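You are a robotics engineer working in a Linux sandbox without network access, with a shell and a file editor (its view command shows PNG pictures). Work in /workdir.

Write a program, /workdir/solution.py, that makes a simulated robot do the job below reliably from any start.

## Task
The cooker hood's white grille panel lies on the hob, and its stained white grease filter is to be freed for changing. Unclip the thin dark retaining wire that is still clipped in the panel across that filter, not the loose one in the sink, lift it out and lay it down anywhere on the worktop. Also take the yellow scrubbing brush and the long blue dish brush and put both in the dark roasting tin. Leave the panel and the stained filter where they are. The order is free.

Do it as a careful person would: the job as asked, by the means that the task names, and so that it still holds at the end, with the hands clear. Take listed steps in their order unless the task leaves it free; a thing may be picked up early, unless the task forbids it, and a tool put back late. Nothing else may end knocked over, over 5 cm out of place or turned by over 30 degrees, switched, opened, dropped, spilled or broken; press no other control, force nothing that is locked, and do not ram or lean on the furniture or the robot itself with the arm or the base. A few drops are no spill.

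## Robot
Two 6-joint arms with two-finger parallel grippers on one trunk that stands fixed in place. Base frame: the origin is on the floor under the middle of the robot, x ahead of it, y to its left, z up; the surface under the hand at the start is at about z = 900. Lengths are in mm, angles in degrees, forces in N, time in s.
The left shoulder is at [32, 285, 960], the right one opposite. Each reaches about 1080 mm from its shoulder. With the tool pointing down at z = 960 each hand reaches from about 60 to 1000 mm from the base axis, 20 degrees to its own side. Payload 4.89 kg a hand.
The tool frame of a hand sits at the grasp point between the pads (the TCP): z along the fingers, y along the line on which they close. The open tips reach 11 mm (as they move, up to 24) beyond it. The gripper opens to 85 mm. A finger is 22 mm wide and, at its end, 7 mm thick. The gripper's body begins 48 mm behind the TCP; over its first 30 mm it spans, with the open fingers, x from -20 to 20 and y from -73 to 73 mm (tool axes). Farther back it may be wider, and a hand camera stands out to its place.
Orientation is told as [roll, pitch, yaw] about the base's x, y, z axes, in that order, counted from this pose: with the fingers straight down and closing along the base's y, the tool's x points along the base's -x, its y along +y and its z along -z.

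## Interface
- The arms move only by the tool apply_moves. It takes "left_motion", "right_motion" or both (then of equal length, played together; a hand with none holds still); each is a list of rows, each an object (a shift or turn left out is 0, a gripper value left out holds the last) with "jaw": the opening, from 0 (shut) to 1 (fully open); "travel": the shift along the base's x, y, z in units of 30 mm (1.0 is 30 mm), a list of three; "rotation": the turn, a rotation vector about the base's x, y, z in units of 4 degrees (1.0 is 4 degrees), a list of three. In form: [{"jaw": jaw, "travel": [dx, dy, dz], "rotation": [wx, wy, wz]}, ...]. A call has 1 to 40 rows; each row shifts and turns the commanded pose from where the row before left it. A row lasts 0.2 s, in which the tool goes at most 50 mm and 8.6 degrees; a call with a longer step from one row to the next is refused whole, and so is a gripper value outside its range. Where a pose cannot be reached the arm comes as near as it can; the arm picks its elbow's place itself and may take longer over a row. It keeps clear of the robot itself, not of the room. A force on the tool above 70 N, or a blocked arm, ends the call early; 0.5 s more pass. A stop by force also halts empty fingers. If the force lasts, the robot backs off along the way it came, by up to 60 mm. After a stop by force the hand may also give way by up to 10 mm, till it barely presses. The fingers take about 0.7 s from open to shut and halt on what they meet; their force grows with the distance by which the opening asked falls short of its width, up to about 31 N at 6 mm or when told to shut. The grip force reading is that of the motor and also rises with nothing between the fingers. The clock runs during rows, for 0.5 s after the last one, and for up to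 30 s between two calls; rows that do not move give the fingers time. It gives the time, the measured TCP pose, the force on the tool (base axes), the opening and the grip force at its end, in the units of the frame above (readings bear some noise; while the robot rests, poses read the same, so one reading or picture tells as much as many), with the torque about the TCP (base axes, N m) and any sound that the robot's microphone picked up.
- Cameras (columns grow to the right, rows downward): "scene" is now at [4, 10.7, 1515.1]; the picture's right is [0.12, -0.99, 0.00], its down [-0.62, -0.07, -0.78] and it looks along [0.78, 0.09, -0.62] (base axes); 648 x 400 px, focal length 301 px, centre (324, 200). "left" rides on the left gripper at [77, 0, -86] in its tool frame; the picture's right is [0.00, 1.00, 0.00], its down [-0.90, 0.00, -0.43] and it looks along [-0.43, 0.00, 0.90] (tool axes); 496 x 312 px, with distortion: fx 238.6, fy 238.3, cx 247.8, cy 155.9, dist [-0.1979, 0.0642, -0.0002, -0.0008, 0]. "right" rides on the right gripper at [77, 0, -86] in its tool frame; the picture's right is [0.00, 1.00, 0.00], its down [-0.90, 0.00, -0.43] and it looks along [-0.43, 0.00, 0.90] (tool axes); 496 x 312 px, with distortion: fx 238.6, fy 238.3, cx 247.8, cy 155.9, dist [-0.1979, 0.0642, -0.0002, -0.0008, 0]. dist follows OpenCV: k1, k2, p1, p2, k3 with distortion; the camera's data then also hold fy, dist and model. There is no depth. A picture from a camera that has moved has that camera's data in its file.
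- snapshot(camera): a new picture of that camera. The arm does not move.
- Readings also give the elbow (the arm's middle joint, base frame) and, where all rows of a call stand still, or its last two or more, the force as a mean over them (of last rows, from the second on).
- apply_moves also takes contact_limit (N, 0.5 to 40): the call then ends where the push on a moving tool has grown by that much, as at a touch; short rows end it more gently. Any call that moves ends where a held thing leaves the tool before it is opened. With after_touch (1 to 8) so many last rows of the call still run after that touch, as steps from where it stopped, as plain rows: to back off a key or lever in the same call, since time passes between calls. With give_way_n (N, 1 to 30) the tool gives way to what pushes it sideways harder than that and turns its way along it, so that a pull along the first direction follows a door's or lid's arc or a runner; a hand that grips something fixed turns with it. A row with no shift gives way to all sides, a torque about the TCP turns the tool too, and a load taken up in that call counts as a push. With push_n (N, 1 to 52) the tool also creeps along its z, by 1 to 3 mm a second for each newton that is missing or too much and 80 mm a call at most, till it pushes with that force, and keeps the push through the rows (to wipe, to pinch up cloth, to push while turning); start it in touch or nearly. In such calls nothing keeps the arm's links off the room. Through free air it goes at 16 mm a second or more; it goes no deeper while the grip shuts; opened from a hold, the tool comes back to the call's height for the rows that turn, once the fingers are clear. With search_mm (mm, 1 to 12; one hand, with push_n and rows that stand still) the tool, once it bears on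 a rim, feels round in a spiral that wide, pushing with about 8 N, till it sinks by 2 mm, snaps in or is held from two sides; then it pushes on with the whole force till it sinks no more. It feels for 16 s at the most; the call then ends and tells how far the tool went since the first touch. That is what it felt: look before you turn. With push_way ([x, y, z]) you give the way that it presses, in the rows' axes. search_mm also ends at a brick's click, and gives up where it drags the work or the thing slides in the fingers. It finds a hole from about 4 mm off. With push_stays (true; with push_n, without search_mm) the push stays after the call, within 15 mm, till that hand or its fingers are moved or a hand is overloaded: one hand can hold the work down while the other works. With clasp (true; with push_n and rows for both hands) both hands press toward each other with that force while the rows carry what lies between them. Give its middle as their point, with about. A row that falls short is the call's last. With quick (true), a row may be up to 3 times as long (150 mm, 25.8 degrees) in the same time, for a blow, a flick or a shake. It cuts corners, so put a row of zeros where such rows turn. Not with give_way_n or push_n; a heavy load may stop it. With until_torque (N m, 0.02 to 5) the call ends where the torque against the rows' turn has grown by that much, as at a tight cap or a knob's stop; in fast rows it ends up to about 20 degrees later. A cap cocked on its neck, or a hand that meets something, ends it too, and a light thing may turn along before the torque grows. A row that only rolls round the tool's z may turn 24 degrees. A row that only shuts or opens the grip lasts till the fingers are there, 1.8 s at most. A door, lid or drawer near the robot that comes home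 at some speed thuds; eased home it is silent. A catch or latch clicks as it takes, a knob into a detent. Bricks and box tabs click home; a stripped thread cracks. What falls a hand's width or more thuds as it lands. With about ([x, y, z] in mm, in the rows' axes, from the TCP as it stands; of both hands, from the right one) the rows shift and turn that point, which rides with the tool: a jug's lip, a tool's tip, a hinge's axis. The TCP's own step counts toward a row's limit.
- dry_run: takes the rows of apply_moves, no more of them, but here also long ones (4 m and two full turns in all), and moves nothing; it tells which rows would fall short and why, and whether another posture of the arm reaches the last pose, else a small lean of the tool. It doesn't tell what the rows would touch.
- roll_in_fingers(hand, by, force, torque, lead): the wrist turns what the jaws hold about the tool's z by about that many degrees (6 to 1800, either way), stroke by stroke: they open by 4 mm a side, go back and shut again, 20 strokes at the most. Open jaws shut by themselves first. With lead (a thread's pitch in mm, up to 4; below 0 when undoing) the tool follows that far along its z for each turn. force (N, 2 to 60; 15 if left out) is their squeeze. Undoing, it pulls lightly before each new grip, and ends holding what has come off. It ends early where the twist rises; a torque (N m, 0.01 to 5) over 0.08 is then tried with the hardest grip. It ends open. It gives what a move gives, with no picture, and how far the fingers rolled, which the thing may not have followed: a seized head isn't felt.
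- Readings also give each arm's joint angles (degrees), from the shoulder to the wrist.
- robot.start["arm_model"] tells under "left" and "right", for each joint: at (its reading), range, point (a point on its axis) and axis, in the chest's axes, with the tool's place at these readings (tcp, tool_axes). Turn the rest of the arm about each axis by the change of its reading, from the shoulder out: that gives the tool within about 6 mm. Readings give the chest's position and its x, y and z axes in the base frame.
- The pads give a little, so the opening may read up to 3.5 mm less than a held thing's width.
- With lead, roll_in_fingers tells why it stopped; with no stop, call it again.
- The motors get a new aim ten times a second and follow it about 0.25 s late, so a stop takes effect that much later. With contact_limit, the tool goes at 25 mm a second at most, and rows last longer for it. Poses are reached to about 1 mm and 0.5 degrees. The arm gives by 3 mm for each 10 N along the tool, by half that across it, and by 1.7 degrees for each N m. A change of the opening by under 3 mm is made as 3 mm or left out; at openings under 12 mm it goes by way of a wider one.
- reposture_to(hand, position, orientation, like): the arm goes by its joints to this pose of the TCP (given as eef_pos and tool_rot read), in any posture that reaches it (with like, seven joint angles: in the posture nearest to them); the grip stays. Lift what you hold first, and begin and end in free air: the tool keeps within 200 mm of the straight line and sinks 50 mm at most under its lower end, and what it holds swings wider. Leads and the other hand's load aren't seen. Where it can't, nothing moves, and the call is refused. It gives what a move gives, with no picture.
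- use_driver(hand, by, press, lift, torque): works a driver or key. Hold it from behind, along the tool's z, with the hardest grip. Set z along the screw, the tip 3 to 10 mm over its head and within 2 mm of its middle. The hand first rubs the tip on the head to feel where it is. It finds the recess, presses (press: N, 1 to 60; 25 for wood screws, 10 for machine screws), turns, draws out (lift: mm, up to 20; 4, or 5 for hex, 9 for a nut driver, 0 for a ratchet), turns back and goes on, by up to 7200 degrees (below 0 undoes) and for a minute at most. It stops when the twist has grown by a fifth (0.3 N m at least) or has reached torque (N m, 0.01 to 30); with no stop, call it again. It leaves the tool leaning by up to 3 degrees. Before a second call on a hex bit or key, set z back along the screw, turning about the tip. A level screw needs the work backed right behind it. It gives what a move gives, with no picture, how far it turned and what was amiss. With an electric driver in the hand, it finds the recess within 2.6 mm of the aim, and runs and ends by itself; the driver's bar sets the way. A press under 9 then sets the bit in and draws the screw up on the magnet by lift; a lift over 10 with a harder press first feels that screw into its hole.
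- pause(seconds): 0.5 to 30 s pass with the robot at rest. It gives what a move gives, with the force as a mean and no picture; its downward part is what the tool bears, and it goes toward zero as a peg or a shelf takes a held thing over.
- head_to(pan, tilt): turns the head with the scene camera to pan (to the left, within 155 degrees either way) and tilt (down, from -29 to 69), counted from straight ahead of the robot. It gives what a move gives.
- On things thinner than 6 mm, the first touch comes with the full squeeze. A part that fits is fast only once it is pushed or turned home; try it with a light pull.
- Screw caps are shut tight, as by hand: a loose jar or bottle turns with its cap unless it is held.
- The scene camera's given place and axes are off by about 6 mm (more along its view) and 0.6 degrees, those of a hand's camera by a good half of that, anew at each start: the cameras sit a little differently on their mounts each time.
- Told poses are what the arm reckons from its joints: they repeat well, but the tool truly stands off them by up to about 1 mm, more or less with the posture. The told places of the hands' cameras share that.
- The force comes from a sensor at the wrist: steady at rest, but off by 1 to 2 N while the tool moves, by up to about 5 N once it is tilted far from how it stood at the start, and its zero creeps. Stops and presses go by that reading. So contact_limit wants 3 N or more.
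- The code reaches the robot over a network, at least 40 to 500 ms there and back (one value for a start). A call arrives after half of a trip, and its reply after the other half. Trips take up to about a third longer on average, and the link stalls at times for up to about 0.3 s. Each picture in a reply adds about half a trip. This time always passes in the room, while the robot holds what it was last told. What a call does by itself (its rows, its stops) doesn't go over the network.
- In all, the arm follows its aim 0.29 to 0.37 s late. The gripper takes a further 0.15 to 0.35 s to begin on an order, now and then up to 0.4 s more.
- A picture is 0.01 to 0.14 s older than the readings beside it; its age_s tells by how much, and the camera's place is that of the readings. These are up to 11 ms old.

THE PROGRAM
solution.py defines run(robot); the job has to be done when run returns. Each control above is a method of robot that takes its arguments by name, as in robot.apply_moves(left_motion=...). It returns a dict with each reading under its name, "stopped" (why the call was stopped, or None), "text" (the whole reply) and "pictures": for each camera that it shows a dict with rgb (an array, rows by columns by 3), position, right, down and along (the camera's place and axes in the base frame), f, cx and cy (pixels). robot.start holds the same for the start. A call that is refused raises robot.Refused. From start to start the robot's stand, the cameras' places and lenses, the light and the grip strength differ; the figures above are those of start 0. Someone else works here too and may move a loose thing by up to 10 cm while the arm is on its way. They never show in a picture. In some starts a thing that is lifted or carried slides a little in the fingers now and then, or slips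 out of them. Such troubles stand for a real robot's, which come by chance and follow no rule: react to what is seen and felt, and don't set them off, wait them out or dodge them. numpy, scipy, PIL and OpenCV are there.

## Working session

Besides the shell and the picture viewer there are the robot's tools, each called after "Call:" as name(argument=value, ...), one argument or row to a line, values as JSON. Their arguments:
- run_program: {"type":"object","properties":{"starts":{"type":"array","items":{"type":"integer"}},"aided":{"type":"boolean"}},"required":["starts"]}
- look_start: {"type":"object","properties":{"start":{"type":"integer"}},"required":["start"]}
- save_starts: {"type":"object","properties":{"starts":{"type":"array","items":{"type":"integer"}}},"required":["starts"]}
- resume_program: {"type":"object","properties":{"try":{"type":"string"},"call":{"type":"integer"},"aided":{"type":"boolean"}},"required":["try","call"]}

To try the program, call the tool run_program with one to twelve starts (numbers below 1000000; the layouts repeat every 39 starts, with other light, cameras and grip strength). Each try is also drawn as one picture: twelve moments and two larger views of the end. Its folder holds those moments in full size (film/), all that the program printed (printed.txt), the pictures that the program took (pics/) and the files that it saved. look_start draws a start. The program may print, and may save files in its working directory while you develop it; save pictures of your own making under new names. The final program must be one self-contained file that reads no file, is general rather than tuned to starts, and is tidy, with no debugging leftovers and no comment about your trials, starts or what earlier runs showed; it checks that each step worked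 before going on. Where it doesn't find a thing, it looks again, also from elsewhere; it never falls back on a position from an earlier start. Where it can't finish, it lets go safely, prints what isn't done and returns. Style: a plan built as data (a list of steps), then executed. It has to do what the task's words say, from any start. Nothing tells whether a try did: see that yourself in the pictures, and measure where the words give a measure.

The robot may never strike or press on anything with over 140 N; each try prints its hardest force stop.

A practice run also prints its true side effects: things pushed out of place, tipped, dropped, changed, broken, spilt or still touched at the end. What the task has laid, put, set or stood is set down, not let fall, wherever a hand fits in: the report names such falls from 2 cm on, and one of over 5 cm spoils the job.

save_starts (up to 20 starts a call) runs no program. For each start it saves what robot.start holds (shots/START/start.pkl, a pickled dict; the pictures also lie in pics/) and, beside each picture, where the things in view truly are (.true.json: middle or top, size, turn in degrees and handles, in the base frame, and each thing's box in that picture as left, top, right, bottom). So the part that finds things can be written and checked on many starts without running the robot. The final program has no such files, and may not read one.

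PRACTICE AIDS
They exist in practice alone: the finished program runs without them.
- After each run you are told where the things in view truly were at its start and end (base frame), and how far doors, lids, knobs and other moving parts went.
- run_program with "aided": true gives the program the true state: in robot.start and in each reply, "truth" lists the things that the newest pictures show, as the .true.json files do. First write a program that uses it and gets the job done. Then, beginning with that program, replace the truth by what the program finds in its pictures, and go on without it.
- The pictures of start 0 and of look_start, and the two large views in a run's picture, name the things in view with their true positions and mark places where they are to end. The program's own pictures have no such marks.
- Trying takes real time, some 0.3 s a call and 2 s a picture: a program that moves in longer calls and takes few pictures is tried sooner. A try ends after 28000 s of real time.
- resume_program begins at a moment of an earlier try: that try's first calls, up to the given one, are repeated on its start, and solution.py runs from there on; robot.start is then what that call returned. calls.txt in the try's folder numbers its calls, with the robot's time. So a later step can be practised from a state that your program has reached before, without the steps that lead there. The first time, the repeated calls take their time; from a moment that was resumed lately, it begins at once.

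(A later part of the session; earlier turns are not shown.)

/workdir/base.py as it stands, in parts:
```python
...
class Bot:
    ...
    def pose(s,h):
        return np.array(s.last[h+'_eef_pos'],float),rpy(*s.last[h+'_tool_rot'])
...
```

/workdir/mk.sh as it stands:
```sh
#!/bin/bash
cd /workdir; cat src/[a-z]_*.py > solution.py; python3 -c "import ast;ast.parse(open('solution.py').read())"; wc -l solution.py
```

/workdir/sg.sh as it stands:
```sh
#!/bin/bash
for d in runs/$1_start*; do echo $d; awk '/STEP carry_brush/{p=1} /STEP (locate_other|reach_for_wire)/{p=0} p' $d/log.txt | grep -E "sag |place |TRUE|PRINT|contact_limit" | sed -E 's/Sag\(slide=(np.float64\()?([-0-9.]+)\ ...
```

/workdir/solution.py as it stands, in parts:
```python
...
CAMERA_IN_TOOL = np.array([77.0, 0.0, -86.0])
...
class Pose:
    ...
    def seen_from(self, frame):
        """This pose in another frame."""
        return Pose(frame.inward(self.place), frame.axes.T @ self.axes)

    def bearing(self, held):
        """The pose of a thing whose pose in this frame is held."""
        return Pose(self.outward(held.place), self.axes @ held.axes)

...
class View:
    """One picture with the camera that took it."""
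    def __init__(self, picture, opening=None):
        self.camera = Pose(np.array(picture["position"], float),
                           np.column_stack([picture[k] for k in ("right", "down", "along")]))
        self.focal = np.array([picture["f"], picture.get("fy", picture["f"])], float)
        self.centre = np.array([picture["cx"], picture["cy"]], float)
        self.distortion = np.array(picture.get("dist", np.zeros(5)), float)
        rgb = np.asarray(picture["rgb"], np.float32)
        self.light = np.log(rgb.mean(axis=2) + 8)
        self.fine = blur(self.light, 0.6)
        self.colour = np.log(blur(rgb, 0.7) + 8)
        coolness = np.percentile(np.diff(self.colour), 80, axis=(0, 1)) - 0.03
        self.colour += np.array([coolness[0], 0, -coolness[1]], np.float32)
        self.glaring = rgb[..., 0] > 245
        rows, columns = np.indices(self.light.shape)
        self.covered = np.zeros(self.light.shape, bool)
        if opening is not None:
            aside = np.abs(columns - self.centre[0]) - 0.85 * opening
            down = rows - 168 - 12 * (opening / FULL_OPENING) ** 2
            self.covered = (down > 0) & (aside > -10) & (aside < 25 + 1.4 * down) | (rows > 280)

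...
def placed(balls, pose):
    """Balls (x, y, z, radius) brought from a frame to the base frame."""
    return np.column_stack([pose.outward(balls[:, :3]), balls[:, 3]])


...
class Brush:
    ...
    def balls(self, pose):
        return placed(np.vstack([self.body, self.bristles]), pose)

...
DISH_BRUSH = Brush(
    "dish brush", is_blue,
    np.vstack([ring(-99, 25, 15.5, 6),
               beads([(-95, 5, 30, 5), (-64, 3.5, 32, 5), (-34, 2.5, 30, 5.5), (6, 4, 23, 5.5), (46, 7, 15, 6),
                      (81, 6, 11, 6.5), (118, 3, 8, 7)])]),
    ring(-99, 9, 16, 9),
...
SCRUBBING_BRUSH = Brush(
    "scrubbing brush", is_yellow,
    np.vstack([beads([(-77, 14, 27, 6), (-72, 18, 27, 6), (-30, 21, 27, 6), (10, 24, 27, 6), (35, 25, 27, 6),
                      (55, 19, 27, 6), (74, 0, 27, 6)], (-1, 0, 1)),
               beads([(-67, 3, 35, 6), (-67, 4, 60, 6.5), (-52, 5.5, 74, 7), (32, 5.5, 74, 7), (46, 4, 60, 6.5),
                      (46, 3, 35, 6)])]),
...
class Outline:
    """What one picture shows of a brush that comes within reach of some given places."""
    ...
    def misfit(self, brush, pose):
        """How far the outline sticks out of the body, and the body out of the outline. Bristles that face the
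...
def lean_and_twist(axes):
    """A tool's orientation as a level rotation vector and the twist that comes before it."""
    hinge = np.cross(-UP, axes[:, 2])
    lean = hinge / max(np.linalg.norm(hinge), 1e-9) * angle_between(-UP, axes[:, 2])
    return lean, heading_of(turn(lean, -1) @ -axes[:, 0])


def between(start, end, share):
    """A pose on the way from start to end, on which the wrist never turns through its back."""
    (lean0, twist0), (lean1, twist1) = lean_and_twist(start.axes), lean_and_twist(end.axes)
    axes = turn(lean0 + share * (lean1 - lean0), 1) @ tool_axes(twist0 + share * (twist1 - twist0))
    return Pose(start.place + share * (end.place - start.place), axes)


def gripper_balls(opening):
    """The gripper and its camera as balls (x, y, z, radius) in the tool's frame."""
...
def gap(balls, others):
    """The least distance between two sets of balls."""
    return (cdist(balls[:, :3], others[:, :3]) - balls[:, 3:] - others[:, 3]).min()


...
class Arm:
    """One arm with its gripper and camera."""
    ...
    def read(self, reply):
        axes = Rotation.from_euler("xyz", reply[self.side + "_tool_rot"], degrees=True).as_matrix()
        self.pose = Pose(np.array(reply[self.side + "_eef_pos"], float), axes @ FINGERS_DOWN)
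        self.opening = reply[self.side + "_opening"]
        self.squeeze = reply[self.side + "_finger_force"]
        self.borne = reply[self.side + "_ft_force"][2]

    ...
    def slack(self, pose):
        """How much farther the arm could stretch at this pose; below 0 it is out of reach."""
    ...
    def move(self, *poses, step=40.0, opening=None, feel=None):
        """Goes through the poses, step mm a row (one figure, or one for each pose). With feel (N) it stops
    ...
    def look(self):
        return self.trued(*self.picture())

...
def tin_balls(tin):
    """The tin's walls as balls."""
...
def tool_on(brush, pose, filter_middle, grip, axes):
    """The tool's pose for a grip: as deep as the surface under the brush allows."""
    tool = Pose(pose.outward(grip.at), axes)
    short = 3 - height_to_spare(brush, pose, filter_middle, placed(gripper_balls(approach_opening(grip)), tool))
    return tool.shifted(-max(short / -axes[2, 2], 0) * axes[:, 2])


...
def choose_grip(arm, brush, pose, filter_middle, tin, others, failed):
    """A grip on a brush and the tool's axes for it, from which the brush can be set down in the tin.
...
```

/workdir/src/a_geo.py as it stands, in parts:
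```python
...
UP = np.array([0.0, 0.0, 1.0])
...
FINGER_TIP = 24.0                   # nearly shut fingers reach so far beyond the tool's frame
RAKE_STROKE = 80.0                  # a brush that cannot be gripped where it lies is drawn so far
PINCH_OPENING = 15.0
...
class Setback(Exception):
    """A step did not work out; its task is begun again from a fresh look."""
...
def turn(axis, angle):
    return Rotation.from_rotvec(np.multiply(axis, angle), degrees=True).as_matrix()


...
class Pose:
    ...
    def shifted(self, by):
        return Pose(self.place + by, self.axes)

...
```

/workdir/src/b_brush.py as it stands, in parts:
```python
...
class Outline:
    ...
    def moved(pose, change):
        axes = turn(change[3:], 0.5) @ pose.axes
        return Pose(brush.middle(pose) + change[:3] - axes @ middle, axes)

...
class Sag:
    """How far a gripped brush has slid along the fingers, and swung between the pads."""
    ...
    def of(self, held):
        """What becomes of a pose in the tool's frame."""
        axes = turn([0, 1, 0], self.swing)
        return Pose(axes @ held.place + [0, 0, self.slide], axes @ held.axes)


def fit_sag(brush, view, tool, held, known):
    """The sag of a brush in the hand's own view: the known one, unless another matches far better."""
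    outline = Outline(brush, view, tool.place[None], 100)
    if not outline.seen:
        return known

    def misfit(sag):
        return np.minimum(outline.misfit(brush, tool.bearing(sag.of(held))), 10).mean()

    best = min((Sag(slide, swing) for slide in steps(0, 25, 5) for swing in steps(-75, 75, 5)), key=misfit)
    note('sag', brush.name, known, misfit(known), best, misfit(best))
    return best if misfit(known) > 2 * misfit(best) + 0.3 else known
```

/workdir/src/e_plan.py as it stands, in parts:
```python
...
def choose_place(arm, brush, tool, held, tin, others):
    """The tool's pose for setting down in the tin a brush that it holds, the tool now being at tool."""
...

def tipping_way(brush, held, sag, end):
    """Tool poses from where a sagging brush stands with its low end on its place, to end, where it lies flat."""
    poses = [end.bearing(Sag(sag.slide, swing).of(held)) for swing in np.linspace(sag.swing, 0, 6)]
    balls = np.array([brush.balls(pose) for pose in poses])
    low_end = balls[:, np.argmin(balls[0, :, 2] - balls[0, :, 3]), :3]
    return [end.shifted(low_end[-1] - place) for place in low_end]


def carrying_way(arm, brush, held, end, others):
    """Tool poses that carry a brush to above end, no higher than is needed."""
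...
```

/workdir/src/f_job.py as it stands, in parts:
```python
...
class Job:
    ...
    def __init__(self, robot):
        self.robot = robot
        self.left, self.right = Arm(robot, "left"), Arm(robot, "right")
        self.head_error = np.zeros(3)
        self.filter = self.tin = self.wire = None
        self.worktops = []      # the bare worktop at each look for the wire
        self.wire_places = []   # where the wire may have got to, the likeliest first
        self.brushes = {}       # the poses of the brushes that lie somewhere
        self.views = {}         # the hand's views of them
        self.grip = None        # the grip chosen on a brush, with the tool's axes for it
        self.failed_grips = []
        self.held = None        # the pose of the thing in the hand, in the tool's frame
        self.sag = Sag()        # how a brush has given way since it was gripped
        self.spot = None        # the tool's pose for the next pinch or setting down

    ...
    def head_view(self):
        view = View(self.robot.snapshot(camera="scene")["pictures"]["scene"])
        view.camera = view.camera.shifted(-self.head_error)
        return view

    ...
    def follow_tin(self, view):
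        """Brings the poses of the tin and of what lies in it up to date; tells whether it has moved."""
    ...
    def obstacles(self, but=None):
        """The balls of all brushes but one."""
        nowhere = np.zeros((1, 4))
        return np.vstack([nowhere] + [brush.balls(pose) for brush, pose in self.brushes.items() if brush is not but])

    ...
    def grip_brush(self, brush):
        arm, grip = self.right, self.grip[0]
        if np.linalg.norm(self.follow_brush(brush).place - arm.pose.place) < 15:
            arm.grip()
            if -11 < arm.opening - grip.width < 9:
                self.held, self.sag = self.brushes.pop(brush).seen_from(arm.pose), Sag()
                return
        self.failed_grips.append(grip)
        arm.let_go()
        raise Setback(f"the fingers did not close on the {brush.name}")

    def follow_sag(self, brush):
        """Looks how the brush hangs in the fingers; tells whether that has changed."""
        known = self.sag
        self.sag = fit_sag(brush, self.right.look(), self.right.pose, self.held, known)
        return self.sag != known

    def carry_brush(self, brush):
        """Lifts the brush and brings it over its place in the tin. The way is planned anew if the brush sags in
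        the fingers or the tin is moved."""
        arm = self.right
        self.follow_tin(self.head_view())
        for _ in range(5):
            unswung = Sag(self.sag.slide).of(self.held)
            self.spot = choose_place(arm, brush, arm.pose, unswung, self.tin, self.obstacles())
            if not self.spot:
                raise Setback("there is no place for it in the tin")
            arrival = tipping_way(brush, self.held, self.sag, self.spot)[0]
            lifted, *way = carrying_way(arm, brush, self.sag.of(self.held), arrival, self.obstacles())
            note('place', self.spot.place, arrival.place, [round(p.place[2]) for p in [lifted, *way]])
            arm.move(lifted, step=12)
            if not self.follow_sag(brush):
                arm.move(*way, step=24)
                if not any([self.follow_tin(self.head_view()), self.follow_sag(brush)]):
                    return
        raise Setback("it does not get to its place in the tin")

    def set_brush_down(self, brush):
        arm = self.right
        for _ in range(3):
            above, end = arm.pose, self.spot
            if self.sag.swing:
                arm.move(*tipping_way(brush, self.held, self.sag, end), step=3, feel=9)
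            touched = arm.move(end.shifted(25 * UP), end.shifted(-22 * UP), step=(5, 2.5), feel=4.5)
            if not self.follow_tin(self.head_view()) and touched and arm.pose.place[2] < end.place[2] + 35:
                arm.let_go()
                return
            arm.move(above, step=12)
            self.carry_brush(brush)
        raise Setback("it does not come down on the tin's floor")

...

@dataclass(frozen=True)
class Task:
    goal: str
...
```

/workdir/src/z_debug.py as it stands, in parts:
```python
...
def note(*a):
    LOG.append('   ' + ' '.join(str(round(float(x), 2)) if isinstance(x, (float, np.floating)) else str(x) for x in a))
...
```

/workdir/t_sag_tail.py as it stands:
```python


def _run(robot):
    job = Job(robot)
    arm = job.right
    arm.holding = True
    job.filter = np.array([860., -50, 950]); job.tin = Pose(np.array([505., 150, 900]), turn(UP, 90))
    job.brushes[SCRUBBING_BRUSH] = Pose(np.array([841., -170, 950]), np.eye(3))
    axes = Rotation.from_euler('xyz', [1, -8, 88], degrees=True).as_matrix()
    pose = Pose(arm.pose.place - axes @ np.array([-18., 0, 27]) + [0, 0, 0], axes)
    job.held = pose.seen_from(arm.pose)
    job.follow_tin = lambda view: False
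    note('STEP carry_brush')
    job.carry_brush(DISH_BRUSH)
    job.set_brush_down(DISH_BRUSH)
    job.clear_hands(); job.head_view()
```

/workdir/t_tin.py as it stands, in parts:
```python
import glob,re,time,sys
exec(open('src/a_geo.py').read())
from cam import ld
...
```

```bash
cd /workdir && cp final_v1.py solution.py; ./sg.sh 041
```

```text
runs/041_start390
   PIC 1 scene TRUE scrubbing brush ([837.0, -170.0, 991.0], 0.0, 0) TRUE roasting tin ([505.0, 150.0, 932.0], -90.0, 0) TRUE dish brush ([918.0, -217.0, 990.0], -93.0, 10) TRUE retaining wi
   place [560.  130.2 931. ] [560.  130.2 931. ] [1084, 1084, 1084, 1094, 1096, 1096, 1096, 1095, 1094, 1093, 1043, 1030, 1029, 1028, 1026, 1025, 1024, 1024]
   PIC 2 right TRUE dish brush ([920.0, -213.0, 1069.0], -81.0, 61)
   sag dish brush (0.0,0.0) 1.2 (10.0,-50.0) 0.43
   place [558.7 130.5 940.9] [ 549.3   82.2 1008.2] [1109, 1155, 1167, 1167, 1167, 1167, 1167, 1166, 1166, 1115, 1104, 1104, 1103, 1103, 1102, 1101, 1101]
   PIC 3 right TRUE dish brush ([920.0, -213.0, 1094.0], -78.0, 61)
   sag dish brush (10.0,-50.0) 0.37 (5.0,-50.0) 0.37
   PIC 4 scene TRUE dish brush ([551.0, 109.0, 1090.0], -81.0, 53)
   sag dish brush (10.0,-50.0) 0.64 (0.0,-55.0) 0.29
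r t69.2 [ 548.3   83.2 1021.7] F[ 0.3  0.  -1.2] o16.5 44.0 {'contact_limit': 9} STOP 31
r t70.7 [ 550.2   89.3 1013.9] F[ 0.6 -0.4 -0.4] o16.5 43.5 {'contact_limit': 4.5} STOP 4
   PIC 6 scene TRUE dish brush ([553.0, 117.0, 999.0], -84.0, 42)
   PIC 7 scene TRUE dish brush ([550.0, 110.0, 1087.0], -83.0, 42)
   place [558.7 130.5 940.9] [ 549.3   82.2 1008.2] [1127, 1127, 1108, 1101, 1101, 1101]
   PIC 8 right TRUE dish brush ([550.0, 110.0, 1111.0], -83.0, 42)
   sag dish brush (10.0,-50.0) 0.36 (0.0,-45.0) 0.35
   PIC 9 scene TRUE dish brush ([553.0, 110.0, 1086.0], -84.0, 42)
   sag dish brush (10.0,-50.0) 0.34 (5.0,-50.0) 0.33
r t86.0 [551. 101. 996.] F[ 0.3 -1.6  0.9] o16.5 44.0 {'contact_limit': 9}  
r t90.8 [556.8 128.7 953.7] F[0.  0.3 1.1] o16.5 43.8 {'contact_limit': 9} STOP 21
r t93.4 [558.1 129.2 954.5] F[ 0.3 -0.5  0.5] o16.5 43.6 {'contact_limit': 4.5} STOP 10
   PIC 11 scene TRUE dish brush ([563.0, 156.0, 925.0], -91.0, 3)
   PIC 12 scene TRUE dish brush ([564.0, 157.0, 924.0], -91.0, 0)
```

```bash
cd /workdir && ./mk.sh >/dev/null; cp solution.py dbg.py; cp final_v1.py solution.py; cat > t_sag.py <<'E'
import json,glob,cv2,numpy as np,time
from dbg import *
def load(f,opening):
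    j=json.load(open(f.replace('.png','.json')))
    j['rgb']=cv2.imread(f)[...,::-1]
    return j
def tool_of(j):
    cam=np.column_stack([j[k] for k in ('right','down','along')])
    rel=np.column_stack([[0,1,0],[-np.cos(a),0,-np.sin(a)],[-np.sin(a),0,np.cos(a)]])
    axes=cam@rel.T
    return Pose(np.array(j['position'])-axes@CAMERA_IN_TOOL,axes)
a=np.arctan2(.43,.9)
fs=sorted(glob.glob('runs/041_start390/pics/*_right.png'))
axes = Rotation.from_euler('xyz', [1, -8, 88], degrees=True).as_matrix()
t0=tool_of(load(fs[0],17))
held=Pose(t0.place-axes@np.array([-18.,0,27]),axes).seen_from(t0)
lev=sorted(glob.glob('runs/040_start390/pics/*_right.png'))
ims=[]
for f in fs+[lev[8],lev[9]]:
    j=load(f,17); v=View(j,17); tool=tool_of(j)
    o=Outline(DISH_BRUSH,v,tool.place[None],100)
    print(f[-30:],tool.place)
    for slide in (0,12,25):
        print('  ',slide,' '.join('%4.2f'%np.minimum(o.misfit(DISH_BRUSH,tool.bearing(Sag(slide,s).of(held))),10).mean() for s in range(-70,41,10)))
    ims.append(cv2.resize(cv2.imread(f),None,fx=.6,fy=.6))
cv2.imwrite('v/a.png',np.vstack([np.hstack(ims[:4]),np.hstack((ims[4:]+ims[:4])[:4])]))
E
python3 t_sag.py
```

```text
41_start390/pics/038_right.png [ 915.7 -230.5 1083.9]
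   0 1.57 1.13 0.43 0.65 0.95 1.24 1.25 1.14 1.36 1.97 2.48 2.42
   12 1.48 1.04 0.37 0.71 1.05 1.33 1.34 1.39 1.71 2.05 2.75 3.76
   25 1.37 0.95 0.40 0.80 1.17 1.48 1.60 1.72 2.15 2.25 3.08 4.36
41_start390/pics/040_right.png [ 915.6 -230.4 1108.7]
   0 1.60 1.16 0.41 0.63 0.83 1.23 1.23 1.20 1.35 1.94 2.48 2.21
   12 1.53 1.05 0.35 0.71 0.94 1.33 1.37 1.41 1.79 2.08 2.71 2.97
   25 1.39 0.97 0.39 0.82 1.08 1.46 1.60 1.72 2.20 2.31 2.81 3.42
41_start390/pics/044_right.png [ 548.    83.8 1101.9]
   0 1.26 0.48 0.52 1.03 1.38 1.51 1.55 1.41 1.63 2.07 2.49 2.85
   12 1.10 0.43 0.66 1.23 1.57 1.71 1.72 1.71 2.07 2.27 2.78 3.53
   25 0.98 0.42 0.80 1.43 1.77 1.96 2.02 2.15 2.57 2.63 3.16 4.05
41_start390/pics/052_right.png [ 546.6   83.5 1126.7]
   0 1.66 1.11 0.36 0.52 0.96 1.19 1.20 1.06 1.26 1.82 2.44 2.47
   12 1.51 1.01 0.35 0.63 1.09 1.34 1.32 1.35 1.68 1.93 2.59 2.95
   25 1.34 0.99 0.40 0.78 1.26 1.53 1.57 1.74 2.14 2.20 2.72 3.19
41_start390/pics/055_right.png [ 549.3   83.2 1101.4]
   0 1.64 1.11 0.36 0.52 0.95 1.19 1.19 1.09 1.27 1.81 2.40 2.29
   12 1.50 1.01 0.35 0.64 1.09 1.33 1.31 1.31 1.68 1.95 2.63 2.78
   25 1.34 0.98 0.41 0.77 1.24 1.54 1.57 1.71 2.16 2.21 2.65 3.23
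40_start390/pics/034_right.png [ 915.4 -230.6 1083.5]
   0 2.22 2.06 1.92 1.81 1.66 1.20 0.50 0.22 0.39 0.96 1.63 1.90
   12 2.24 2.10 2.00 1.95 1.85 1.59 0.94 0.47 0.59 1.00 1.69 2.57
   25 2.29 2.20 2.13 2.12 2.07 1.96 1.51 1.07 1.01 1.25 1.87 3.04
40_start390/pics/038_right.png [ 561.7  126.5 1024.3]
   0 2.13 1.98 1.84 1.75 1.63 1.23 0.58 0.33 0.55 1.29 2.19 2.44
   12 2.16 2.04 1.96 1.90 1.82 1.59 1.02 0.62 0.90 1.46 2.11 3.07
   25 2.24 2.15 2.10 2.09 2.06 1.98 1.61 1.28 1.41 1.75 2.31 3.37
```

View /workdir/v/a.png

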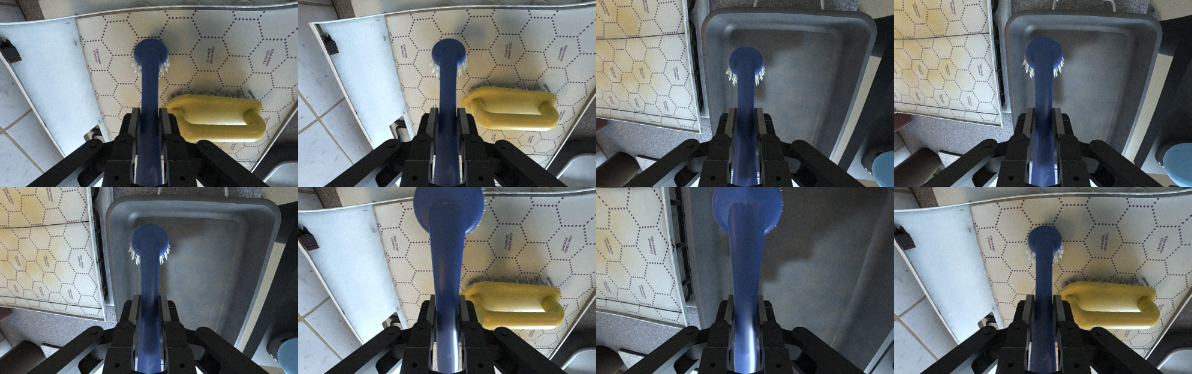

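```bash
cd /workdir && python3 - <<'E'
def sub(p,old,new):
    s=open(p).read(); assert s.count(old)==1,(p,old,s.count(old)); open(p,'w').write(s.replace(old,new))
def cut(p,a,b,new):
    s=open(p).read(); i=s.index(a); j=s.index(b,i)+len(b); open(p,'w').write(s[:i]+new+s[j:])
cut('src/b_brush.py','@dataclass(frozen=True)\nclass Sag:','+ 0.3 else known\n','''def swung(held, swing):
    """What becomes of a thing's pose in the tool's frame when it swings between the pads."""
    axes = turn([0, 1, 0], swing)
    return Pose(axes @ held.place, axes @ held.axes)


def fit_swing(brush, view, tool, held, known):
    """How far a gripped brush has swung, by the hand's own view: as is known, unless another angle matches
    clearly better."""
    outline = Outline(brush, view, tool.place[None], 100)
    if not outline.seen:
        return known
    misfits = {swing: np.minimum(outline.misfit(brush, tool.bearing(swung(held, swing))), 10).mean()
               for swing in range(-80, 81, 5)}
    best = min(misfits, key=misfits.get)
    note('sag', brush.name, known, misfits[known], best, misfits[best])
    return best if misfits[best] < misfits[known] - 0.3 else known
''')
cut('src/e_plan.py','def tipping_way(','for swing in np.linspace(sag.swing, 0, 6)]\n','''def tipping_way(brush, held, swing, end):
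    """Tool poses from where a swung brush stands with its low end on its place, to end, where it lies flat."""
    poses = [end.bearing(swung(held, angle)) for angle in np.linspace(swing, 0, 6)]
''')
p='src/f_job.py'
cut(p,'    def follow_sag(','        raise Setback("it does not get to its place in the tin")\n','''    def follow_swing(self, brush):
        """Looks how the brush hangs in the fingers; tells whether that has changed."""
        known = self.swing
        self.swing = fit_swing(brush, self.right.look(), self.right.pose, self.held, known)
        return self.swing != known

    def carry_brush(self, brush):
        """Lifts the brush and brings it over its place in the tin. The way is planned anew if the brush swings in
        the fingers or the tin is moved."""
        arm = self.right
        self.follow_tin(self.head_view())
        for _ in range(5):
            self.spot = choose_place(arm, brush, arm.pose, self.held, self.tin, self.obstacles())
            if not self.spot:
                raise Setback("there is no place for it in the tin")
            hanging = swung(self.held, self.swing).shifted([0, 0, SLIDE if self.swing else 0])
            arrival = tipping_way(brush, self.held, self.swing, self.spot)[0]
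            lifted, *way = carrying_way(arm, brush, hanging, arrival, self.obstacles())
            note('place', self.spot.place, arrival.place, [round(p.place[2]) for p in [lifted, *way]])
            arm.move(lifted, step=12)
            if not self.follow_swing(brush):
                arm.move(*way, step=24)
                if not any([self.follow_tin(self.head_view()), self.follow_swing(brush)]):
                    return
        raise Setback("it does not get to its place in the tin")

    def level_brush(self, brush):
        """Stands a swung brush on its low end and tips it down flat."""
        arm = self.right
        first, *rest = tipping_way(brush, self.held, self.swing, self.spot)
        arm.move(first.shifted(-22 * UP), step=3, feel=4.5)
        arm.move(*[pose.shifted(arm.pose.place - first.place) for pose in rest], step=3, feel=9)
''')
sub(p,'''            if self.sag.swing:
                arm.move(*tipping_way(brush, self.held, self.sag, end), step=3, feel=9)
''','''            if self.swing:
                self.level_brush(brush)
''')
sub(p,'self.held, self.sag = self.brushes.pop(brush).seen_from(arm.pose), Sag()','self.held, self.swing = self.brushes.pop(brush).seen_from(arm.pose), 0')
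sub(p,'        self.sag = Sag()        # how a brush has given way since it was gripped\n','        self.swing = 0          # how far a brush has swung between the pads since it was gripped\n')
sub('src/a_geo.py','''RAKE_STROKE =''','''SLIDE = 20.0                        # a brush that swings between the pads may also have slid so far down them
RAKE_STROKE =''')
E
./mk.sh; cat t_sag_tail.py >> solution.py
```

```text
1474 solution.py
```

Call:
resume_program(
  try="033_start390",
  call=26,
  aided=true,
)

```text
start 390: the program ran to its end; ended at 86 s after 16 calls; force stops 0; side effects: none; picture: runs/042_start390/film.png
truly, at the start (base frame, mm): hood grille panel middle [882.0, -50.0, 998.0], turned -90.0 degrees; scrubbing brush middle [837.0, -170.0, 991.0], turned 0.0 degrees; roasting tin middle [505.0, 150.0, 932.0], turned -90.0 degrees; dish brush middle [917.0, -217.0, 990.0], turned -92.0 degrees; oven temperature dial middle [347.0, -248.0, 806.0], turned to 0.0 degrees (shut 0.0, open 260.0); oven mode dial middle [347.0, 92.0, 806.0], turned to 0.0 degrees (shut 0.0, open 270.0)
truly, at the end (base frame, mm): hood grille panel middle [882.0, -50.0, 998.0], turned -90.0 degrees; scrubbing brush middle [837.0, -170.0, 991.0], turned 0.0 degrees; roasting tin middle [505.0, 150.0, 932.0], turned -90.0 degrees; dish brush middle [567.0, 155.0, 924.0], turned -91.0 degrees
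truly, parts that move: oven temperature dial turns from 0 (shut) to 260 (open) degrees: 0 at the start, 0 to 0 on the way, 0 at the end; oven mode dial turns from 0 (shut) to 270 (open) degrees: 0 at the start, 0 to 0 on the way, 0 at the end; back right knob turns from 0 (shut) to 170 (open) degrees: 0 at the start, 0 to 0 on the way, 0 at the end; back left knob turns from 0 (shut) to 170 (open) degrees: 0 at the start, 0 to 0 on the way, 0 at the end; front right knob turns from 0 (shut) to 170 (open) degrees: 0 at the start, 0 to 0 on the way, 0 at the end; left slide bolt slides from 0 (shut) to 12 (open) mm: 0 at the start, 0 to 0 on the way, 0 at the end; front left knob turns from 0 (shut) to 170 (open) degrees: 0 at the start, 0 to 0 on the way, 0 at the end; top drawer unit drawer slides from 0 (shut) to 475 (open) mm: 0 at the start, 0 to 0 on the way, 0 at the end
 cpu 0
```

```bash
cd /workdir && cp final_v1.py solution.py; ./sg.sh 042 | cut -c1-150
```

```text
runs/042_start390
   PIC 1 scene TRUE scrubbing brush ([837.0, -170.0, 991.0], 0.0, 0) TRUE roasting tin ([505.0, 150.0, 932.0], -90.0, 0) TRUE dish brush ([918.0, -217
   place [560.  130.2 931. ] [560.  130.2 931. ] [1084, 1084, 1084, 1094, 1096, 1096, 1096, 1095, 1094, 1093, 1043, 1030, 1029, 1028, 1026, 1025, 1024
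   PIC 2 right TRUE dish brush ([920.0, -213.0, 1069.0], -81.0, 61)
   sag dish brush 0 1.21 -50 0.45
   place [560.  130.2 931. ] [550.6  81.9 998.3] [1117, 1165, 1177, 1177, 1177, 1177, 1177, 1176, 1176, 1127, 1114, 1114, 1113, 1112, 1112, 1111, 1111
   PIC 3 right TRUE dish brush ([920.0, -212.0, 1103.0], -75.0, 62)
   sag dish brush -50 0.4 -50 0.4
   PIC 4 scene TRUE dish brush ([554.0, 106.0, 1099.0], -80.0, 54)
   sag dish brush -50 0.47 -55 0.25
r t69.5 [ 551.8   82.5 1023.7] F[ 0.  -0.2  0.1] o16.8 44.0 {'contact_limit': 4.5} STOP 32
r t76.2 [560.3 130.7 958.2] F[ 0.7 -0.3  3. ] o16.8 44.4 {'contact_limit': 9}  
r t77.8 [559.7 130.3 952.7] F[ 0.7 -1.   1.2] o16.8 43.8 {'contact_limit': 4.5} STOP 5
   PIC 6 scene TRUE dish brush ([565.0, 155.0, 924.0], -91.0, 5)
   PIC 7 scene TRUE dish brush ([567.0, 155.0, 924.0], -91.0, 0)
```

```bash
cd /workdir && ./mk.sh >/dev/null; cp solution.py dbg.py; cp final_v1.py solution.py; cat > t_reach.py <<'E'
import pickle,glob,numpy as np
from dbg import *
class R: start=pickle.load(open(sorted(glob.glob('shots/*/start.pkl'))[0],'rb'))
for name,off in (('A',[0,-50,0]),('B',[50,0,0]),('C',[0,0,0])):
    off=np.array(off,float); arm=Arm(R,'right')
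    flt=np.array([860.,0,950])+off; tin=Pose(np.array([505.,200,900])+off,turn(UP,90))
    others=SCRUBBING_BRUSH.balls(Pose(np.array([841.,-120,950])+off,np.eye(3)))
    axes=Rotation.from_euler('xyz',[1,-8,88],degrees=True).as_matrix()
    pose=Pose(np.array([917.,-183,990])+off-axes@np.array([-18.,0,27]),axes)
    grip=choose_grip(arm,DISH_BRUSH,pose,flt,tin,others,[])
    tool=tool_on(DISH_BRUSH,pose,flt,*grip); held=pose.seen_from(tool)
    for swing in (-75,-50,-20,20,40):
        arm.pose=tool
        spot=choose_place(arm,DISH_BRUSH,arm.pose,held,tin,others)
        arm.pose=carrying_way(arm,DISH_BRUSH,held,spot,others)[0]
        spot=choose_place(arm,DISH_BRUSH,arm.pose,held,tin,others)
        tip=tipping_way(DISH_BRUSH,held,swing,spot)
        hang=swung(held,swing).shifted([0,0,SLIDE])
        way=carrying_way(arm,DISH_BRUSH,hang,tip[0],others)
        dense=[between(a,b,s) for a,b in zip([arm.pose]+way,way) for s in (.25,.5,.75,1)]
        print(name,swing,'slack',round(min(arm.slack(p) for p in way+tip)),'lean',round(max(np.linalg.norm(lean_and_twist(p.axes)[0]) for p in way)),'top',round(max(p.place[2] for p in way)),
          'gap brush',round(min(gap(DISH_BRUSH.balls(p.bearing(hang)),others) for p in dense[4:])),'gap tin',round(min(gap(DISH_BRUSH.balls(p.bearing(hang)),tin_balls(tin)) for p in dense)),
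          'hand-tin',round(min(gap(placed(gripper_balls(18),p),tin_balls(tin)) for p in tip)),'max x',round(max(DISH_BRUSH.balls(p.bearing(hang))[:,0].max() for p in dense)-off[0]))
E
python3 t_reach.py
```

```text
A -75 slack 12 lean 20 top 1184 gap brush 26 gap tin 32 hand-tin 23 max x 963
A -50 slack 11 lean 16 top 1177 gap brush 26 gap tin 33 hand-tin 23 max x 950
A -20 slack 16 lean 14 top 1147 gap brush 27 gap tin 33 hand-tin 23 max x 943
A 20 slack 13 lean 14 top 1112 gap brush 27 gap tin 33 hand-tin 23 max x 938
A 40 slack 10 lean 16 top 1137 gap brush 42 gap tin 33 hand-tin 23 max x 949
B -75 slack 11 lean 30 top 1179 gap brush 26 gap tin 32 hand-tin 26 max x 979
B -50 slack 11 lean 26 top 1173 gap brush 26 gap tin 33 hand-tin 26 max x 966
B -20 slack 15 lean 26 top 1145 gap brush 27 gap tin 33 hand-tin 26 max x 954
B 20 slack 14 lean 26 top 1111 gap brush 27 gap tin 33 hand-tin 26 max x 952
B 40 slack 13 lean 26 top 1128 gap brush 43 gap tin 33 hand-tin 26 max x 967
C -75 slack 11 lean 21 top 1183 gap brush 26 gap tin 32 hand-tin 26 max x 966
C -50 slack 11 lean 17 top 1177 gap brush 26 gap tin 33 hand-tin 26 max x 953
C -20 slack 14 lean 15 top 1147 gap brush 27 gap tin 33 hand-tin 26 max x 945
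C 20 slack 14 lean 15 top 1109 gap brush 27 gap tin 33 hand-tin 26 max x 940
C 40 slack 11 lean 17 top 1135 gap brush 43 gap tin 33 hand-tin 26 max x 953
```

```bash
cd /workdir && cp -r src src_v6; cat mk_test.py | head -30; grep -nE "^def |^[A-Z]+ *=|^    [0-9]+:" scen.py | cut -c1-170 | head -30; for d in runs/022_start2[789] runs/022_start34; do echo $d; head -c 300 $d/printed.txt; done
```

```text
import sys,pickle,subprocess
# usage: mk_test.py start:scenario ...
m={}
for a in sys.argv[1:]:
    s,n=a.split(':'); m[round(pickle.load(open(f'shots/{s}/start.pkl','rb'))['left_eef_pos'][0],1)]=n
subprocess.run('./mk.sh')
open('solution.py','a').write(f'\nSCEN={m}\n'+open('scen.py').read())
2:def run(robot):
runs/022_start27
SCENARIO dish_side2
put the dish brush in the tin: it slipped out of the fingers
put the dish brush in the tin: it slipped out of the fingers
Done. cpu 25
runs/022_start28
SCENARIO dish_rim
put the dish brush in the tin: test drop
put the scrubbing brush in the tin: it slipped out of the fingers
put the scrubbing brush in the tin: it slipped out of the fingers
Done. cpu 28
runs/022_start29
SCENARIO dish_worktop
put the dish brush in the tin: test drop
Done. cpu 21
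runs/022_start34
SCENARIO dish_stale
put the dish brush in the tin: the dish brush is no longer where it was
Done. cpu 23
```

```bash
cd /workdir && grep -oE "(name|scen|n) (==|in) [^:]*" scen.py | tr '\n' ';' | cut -c1-700; echo; grep -h SCENARIO runs/0*/printed.txt | sort | uniq -c | awk '{printf "%s ", $3}'; echo; grep -n "carry_brush\|held" scen.py | cut -c1-160 | head; ls shots | tr '\n' ' '
```

```text
dish_edge dish_rim dish_side dish_side2 dish_stale dish_worktop scrub_edge scrub_rim scrub_side scrub_side2 scrub_stale scrub_stale2 tin1 tin2 tin3 wire_back wire_far wire_low wire_mid wire_top wire_way wire_way2 
16:            arm=job.right; p=arm.pose; lengthwise=p.bearing(job.held).axes[:,0]
48:    if name=='dish_side': hook(Job.carry_brush,put(A([-90,190,0]),-40,55),D)
49:    if name=='dish_side2': hook(Job.carry_brush,put(A([-130,-70,20]),-70,-50,110),D)
50:    if name=='dish_edge': hook(Job.carry_brush,put(A([-240,120,70]),0,0),D)
51:    if name=='dish_rim': hook(Job.carry_brush,put(A([-320,210,30]),0,0),D)
52:    if name=='dish_worktop': hook(Job.carry_brush,put(A([-380,60,0]),-30,0),D)
53:    if name=='scrub_side': hook(Job.carry_brush,put(A([-20,60,10]),20,55,60),S)
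54:    if name=='scrub_side2': hook(Job.carry_brush,put(A([0,0,10]),-30,-55,60),S)
55:    if name=='scrub_edge': hook(Job.carry_brush,put(A([-170,60,45]),30,0,45),S)
56:    if name=='scrub_rim': hook(Job.carry_brush,put(A([-270,180,45]),60,0,45),S)
0 1 10 11 12 13 14 15 16 17 18 19 2 20 21 22 23 24 25 26 27 28 29 3 30 31 32 33 34 35 36 37 38 4 5 6 7 8 9 
```

```bash
cd /workdir && python3 mk_test.py 0:dish_side 1:dish_side2 2:dish_rim 3:scrub_side 4:scrub_side2 5:tin2
```

```text
1474 solution.py
```

Call:
run_program(
  starts=[0,1,2,3,4,5],
  aided=true,
)

```text
start 0: the program ran to its end; ended at 338 s after 155 calls; force stops 0; side effects: none; picture: runs/043_start0/film.png
truly, at the start (base frame, mm): hood grille panel middle [882.0, -50.0, 998.0], turned -90.0 degrees; scrubbing brush middle [837.0, -170.0, 991.0], turned 0.0 degrees; roasting tin middle [505.0, 150.0, 932.0], turned -90.0 degrees; dish brush middle [917.0, -217.0, 990.0], turned -92.0 degrees; oven mode dial middle [347.0, 92.0, 806.0], turned to 0.0 degrees (shut 0.0, open 270.0); retaining wire middle [861.0, 97.0, 954.0], turned -90.0 degrees
truly, at the end (base frame, mm): hood grille panel middle [882.0, -48.0, 998.0], turned -90.0 degrees; scrubbing brush middle [462.0, 151.0, 946.0], turned 89.0 degrees; roasting tin middle [505.0, 150.0, 932.0], turned -90.0 degrees; dish brush middle [564.0, 145.0, 924.0], turned -90.0 degrees
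truly, parts that move: oven mode dial turns from 0 (shut) to 270 (open) degrees: 0 at the start, 0 to 0 on the way, 0 at the end; front left knob turns from 0 (shut) to 170 (open) degrees: 0 at the start, 0 to 0 on the way, 0 at the end; left slide bolt slides from 0 (shut) to 12 (open) mm: 0 at the start, 0 to 0 on the way, 0 at the end; spray trigger turns from 0 (shut) to 20 (open) degrees: -0 at the start, -0 to -0 on the way, -0 at the end; back left knob turns from 0 (shut) to 170 (open) degrees: 0 at the start, 0 to 0 on the way, 0 at the end; back right knob turns from 0 (shut) to 170 (open) degrees: 0 at the start, 0 to 0 on the way, 0 at the end; front right knob turns from 0 (shut) to 170 (open) degrees: 0 at the start, 0 to 0 on the way, 0 at the end; oven temperature dial turns from 0 (shut) to 260 (open) degrees: 0 at the start, 0 to 0 on the way, 0 at the end
SCENARIO dish_side
put the dish brush in the tin: the right arm could not get there
put the scrubbing brush in the tin: it slipped out of the fingers
Done. cpu 30

start 1: the program ran to its end; ended at 313 s after 138 calls; force stops 0; side effects: none; picture: runs/043_start1/film.png
truly, at the start (base frame, mm): hood grille panel middle [932.0, 0.0, 998.0], turned -90.0 degrees; scrubbing brush middle [887.0, -120.0, 991.0], turned 0.0 degrees; roasting tin middle [555.0, 200.0, 932.0], turned -90.0 degrees; dish brush middle [967.0, -167.0, 990.0], turned -92.0 degrees; front left knob middle [765.0, -262.0, 920.0], turned to 0.0 degrees (shut 0.0, open 170.0); oven temperature dial middle [397.0, -198.0, 806.0], turned to 0.0 degrees (shut 0.0, open 260.0)
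truly, at the end (base frame, mm): hood grille panel middle [932.0, 1.0, 998.0], turned -90.0 degrees; scrubbing brush middle [510.0, 196.0, 946.0], turned 90.0 degrees; roasting tin middle [555.0, 200.0, 932.0], turned -90.0 degrees; dish brush middle [600.0, 195.0, 916.0], turned -101.0 degrees
truly, parts that move: front left knob turns from 0 (shut) to 170 (open) degrees: 0 at the start, 0 to 0 on the way, 0 at the end; oven temperature dial turns from 0 (shut) to 260 (open) degrees: 0 at the start, 0 to 0 on the way, 0 at the end; oven mode dial turns from 0 (shut) to 270 (open) degrees: 0 at the start, 0 to 0 on the way, 0 at the end; left slide bolt slides from 0 (shut) to 12 (open) mm: 0 at the start, 0 to 0 on the way, 0 at the end; spray trigger turns from 0 (shut) to 20 (open) degrees: -0 at the start, -0 to -0 on the way, -0 at the end; back left knob turns from 0 (shut) to 170 (open) degrees: 0 at the start, 0 to 0 on the way, 0 at the end; front right knob turns from 0 (shut) to 170 (open) degrees: 0 at the start, 0 to 0 on the way, 0 at the end; kitchen door turns from 0 (shut) to 90 (open) degrees: 90 at the start, 90 to 90 on the way, 90 at the end
SCENARIO dish_side2
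put the dish brush in the tin: test drop
Done. cpu 26

start 2: the program ran to its end; ended at 276 s after 132 calls; force stops 0; side effects: none; picture: runs/043_start2/film.png
truly, at the start (base frame, mm): hood grille panel middle [882.0, 0.0, 998.0], turned -90.0 degrees; scrubbing brush middle [837.0, -120.0, 991.0], turned 0.0 degrees; roasting tin middle [505.0, 200.0, 932.0], turned -90.0 degrees; dish brush middle [917.0, -167.0, 990.0], turned -92.0 degrees; front left knob middle [715.0, -262.0, 920.0], turned to 0.0 degrees (shut 0.0, open 170.0); oven mode dial middle [347.0, 142.0, 806.0], turned to 0.0 degrees (shut 0.0, open 270.0); retaining wire middle [861.0, 147.0, 954.0], turned -90.0 degrees
truly, at the end (base frame, mm): hood grille panel middle [882.0, -1.0, 998.0], turned -90.0 degrees; scrubbing brush middle [458.0, 202.0, 946.0], turned 90.0 degrees; roasting tin middle [505.0, 200.0, 932.0], turned -90.0 degrees; dish brush middle [549.0, 193.0, 924.0], turned -89.0 degrees
truly, parts that move: front left knob turns from 0 (shut) to 170 (open) degrees: 0 at the start, 0 to 0 on the way, 0 at the end; oven mode dial turns from 0 (shut) to 270 (open) degrees: 0 at the start, 0 to 0 on the way, 0 at the end; left slide bolt slides from 0 (shut) to 12 (open) mm: 0 at the start, 0 to 0 on the way, 0 at the end; spray trigger turns from 0 (shut) to 20 (open) degrees: -0 at the start, -0 to -0 on the way, -0 at the end; back left knob turns from 0 (shut) to 170 (open) degrees: 0 at the start, 0 to 0 on the way, 0 at the end; back right knob turns from 0 (shut) to 170 (open) degrees: 0 at the start, 0 to 0 on the way, 0 at the end; front right knob turns from 0 (shut) to 170 (open) degrees: 0 at the start, 0 to 0 on the way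, 0 at the end; oven temperature dial turns from 0 (shut) to 260 (open) degrees: 0 at the start, 0 to 0 on the way, 0 at the end
SCENARIO dish_rim
put the dish brush in the tin: test drop
Done. cpu 25

start 3: the program ran to its end; ended at 273 s after 137 calls; force stops 0; side effects: none; picture: runs/043_start3/film.png
truly, at the start (base frame, mm): hood grille panel middle [882.0, -50.0, 998.0], turned -90.0 degrees; scrubbing brush middle [837.0, -170.0, 991.0], turned 0.0 degrees; roasting tin middle [505.0, 150.0, 932.0], turned -90.0 degrees; dish brush middle [917.0, -217.0, 990.0], turned -92.0 degrees; oven mode dial middle [347.0, 92.0, 806.0], turned to 0.0 degrees (shut 0.0, open 270.0)
truly, at the end (base frame, mm): hood grille panel middle [882.0, -50.0, 998.0], turned -90.0 degrees; scrubbing brush middle [462.0, 147.0, 946.0], turned 90.0 degrees; roasting tin middle [505.0, 150.0, 932.0], turned -90.0 degrees; dish brush middle [563.0, 141.0, 924.0], turned -91.0 degrees
truly, parts that move: oven mode dial turns from 0 (shut) to 270 (open) degrees: 0 at the start, 0 to 0 on the way, 0 at the end; front left knob turns from 0 (shut) to 170 (open) degrees: 0 at the start, 0 to 0 on the way, 0 at the end; left slide bolt slides from 0 (shut) to 12 (open) mm: 0 at the start, 0 to 0 on the way, 0 at the end; spray trigger turns from 0 (shut) to 20 (open) degrees: -0 at the start, -0 to -0 on the way, -0 at the end; back left knob turns from 0 (shut) to 170 (open) degrees: 0 at the start, 0 to 0 on the way, 0 at the end; back right knob turns from 0 (shut) to 170 (open) degrees: 0 at the start, 0 to 0 on the way, 0 at the end; front right knob turns from 0 (shut) to 170 (open) degrees: 0 at the start, 0 to 0 on the way, 0 at the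 end; top drawer unit drawer slides from 0 (shut) to 475 (open) mm: 0 at the start, 0 to 0 on the way, 0 at the end
SCENARIO scrub_side
put the scrubbing brush in the tin: test drop
Done. cpu 25

start 4: the program ran to its end; ended at 346 s after 134 calls; force stops 0; side effects: none; picture: runs/043_start4/film.png
truly, at the start (base frame, mm): hood grille panel middle [932.0, 0.0, 998.0], turned -90.0 degrees; scrubbing brush middle [887.0, -120.0, 991.0], turned 0.0 degrees; roasting tin middle [555.0, 200.0, 932.0], turned -90.0 degrees; dish brush middle [967.0, -167.0, 990.0], turned -92.0 degrees; oven mode dial middle [397.0, 142.0, 806.0], turned to 0.0 degrees (shut 0.0, open 270.0)
truly, at the end (base frame, mm): hood grille panel middle [932.0, 0.0, 998.0], turned -90.0 degrees; scrubbing brush middle [507.0, 196.0, 946.0], turned -90.0 degrees; roasting tin middle [555.0, 200.0, 932.0], turned -90.0 degrees; dish brush middle [607.0, 196.0, 924.0], turned -92.0 degrees
truly, parts that move: oven mode dial turns from 0 (shut) to 270 (open) degrees: 0 at the start, 0 to 0 on the way, 0 at the end; front left knob turns from 0 (shut) to 170 (open) degrees: 0 at the start, 0 to 0 on the way, 0 at the end; left slide bolt slides from 0 (shut) to 12 (open) mm: 0 at the start, 0 to 0 on the way, 0 at the end; spray trigger turns from 0 (shut) to 20 (open) degrees: -0 at the start, -0 to -0 on the way, -0 at the end; back left knob turns from 0 (shut) to 170 (open) degrees: 0 at the start, 0 to 0 on the way, 0 at the end; front right knob turns from 0 (shut) to 170 (open) degrees: 0 at the start, 0 to 0 on the way, 0 at the end; top drawer unit drawer slides from 0 (shut) to 475 (open) mm: 0 at the start, 0 to 0 on the way, 0 at the end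; oven temperature dial turns from 0 (shut) to 260 (open) degrees: 0 at the start, 0 to 0 on the way, 0 at the end
SCENARIO scrub_side2
put the scrubbing brush in the tin: the right arm could not get there
Done. cpu 26

start 5: the program ran to its end; ended at 308 s after 120 calls; force stops 0; side effects: roasting tin was pushed out of place; picture: runs/043_start5/film.png
truly, at the start (base frame, mm): hood grille panel middle [882.0, 0.0, 998.0], turned -90.0 degrees; scrubbing brush middle [837.0, -120.0, 991.0], turned 0.0 degrees; roasting tin middle [505.0, 200.0, 932.0], turned -90.0 degrees; dish brush middle [917.0, -167.0, 990.0], turned -92.0 degrees; oven mode dial middle [347.0, 142.0, 806.0], turned to 0.0 degrees (shut 0.0, open 270.0); retaining wire middle [861.0, 147.0, 954.0], turned -90.0 degrees
truly, at the end (base frame, mm): hood grille panel middle [882.0, 0.0, 998.0], turned -90.0 degrees; scrubbing brush middle [435.0, 115.0, 946.0], turned -81.0 degrees; roasting tin middle [480.0, 120.0, 932.0], turned -82.0 degrees; dish brush middle [537.0, 131.0, 924.0], turned -81.0 degrees
truly, parts that move: oven mode dial turns from 0 (shut) to 270 (open) degrees: 0 at the start, 0 to 0 on the way, 0 at the end; front left knob turns from 0 (shut) to 170 (open) degrees: 0 at the start, 0 to 0 on the way, 0 at the end; left slide bolt slides from 0 (shut) to 12 (open) mm: 0 at the start, 0 to 0 on the way, 0 at the end; spray trigger turns from 0 (shut) to 20 (open) degrees: -0 at the start, -0 to -0 on the way, -0 at the end; back left knob turns from 0 (shut) to 170 (open) degrees: 0 at the start, 0 to 0 on the way, 0 at the end; back right knob turns from 0 (shut) to 170 (open) degrees: 0 at the start, 0 to 0 on the way, 0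 at the end; front right knob turns from 0 (shut) to 170 (open) degrees: 0 at the start, 0 to 0 on the way, 0 at the end; top drawer unit drawer slides from 0 (shut) to 475 (open) mm: 0 at the start, 0 to 0 on the way, 0 at the end
SCENARIO tin2
Done. cpu 22
```

```bash
cd /workdir && cp final_v1.py solution.py; for d in runs/043_start*; do echo $d $(grep -h "   sag " $d/log.txt | awk '{printf "[%s %s:%s %s:%s] ", substr($2,1,1),$4,$5,$6,$7}'); done
```

```text
runs/043_start0 [d 0:0.22 0:0.22] [d 0:0.12 5:0.11] [s 0:1.84 20:1.53] [s 0:0.07 0:0.07] [s 0:0.42 0:0.42]
runs/043_start1 [s 0:0.08 0:0.08] [s 0:1.01 0:1.01] [d 0:0.83 10:0.78] [d 0:0.91 -5:0.87]
runs/043_start2 [s 0:0.07 0:0.07] [s 0:0.69 5:0.67] [d 0:0.34 5:0.32] [d 0:0.3 5:0.26]
runs/043_start3 [d 0:0.16 0:0.16] [d 0:0.19 0:0.19] [s 0:0.1 0:0.1] [s 0:0.58 5:0.54]
runs/043_start4 [d 0:0.45 5:0.38] [d 0:0.87 5:0.84] [s 0:0.08 0:0.08] [s 0:0.14 0:0.14]
runs/043_start5 [d 0:0.14 5:0.11] [d 0:0.54 5:0.51] [d 0:0.2 5:0.16] [d 0:0.21 0:0.21] [s 0:0.1 0:0.1] [s 0:0.2 0:0.2]
```

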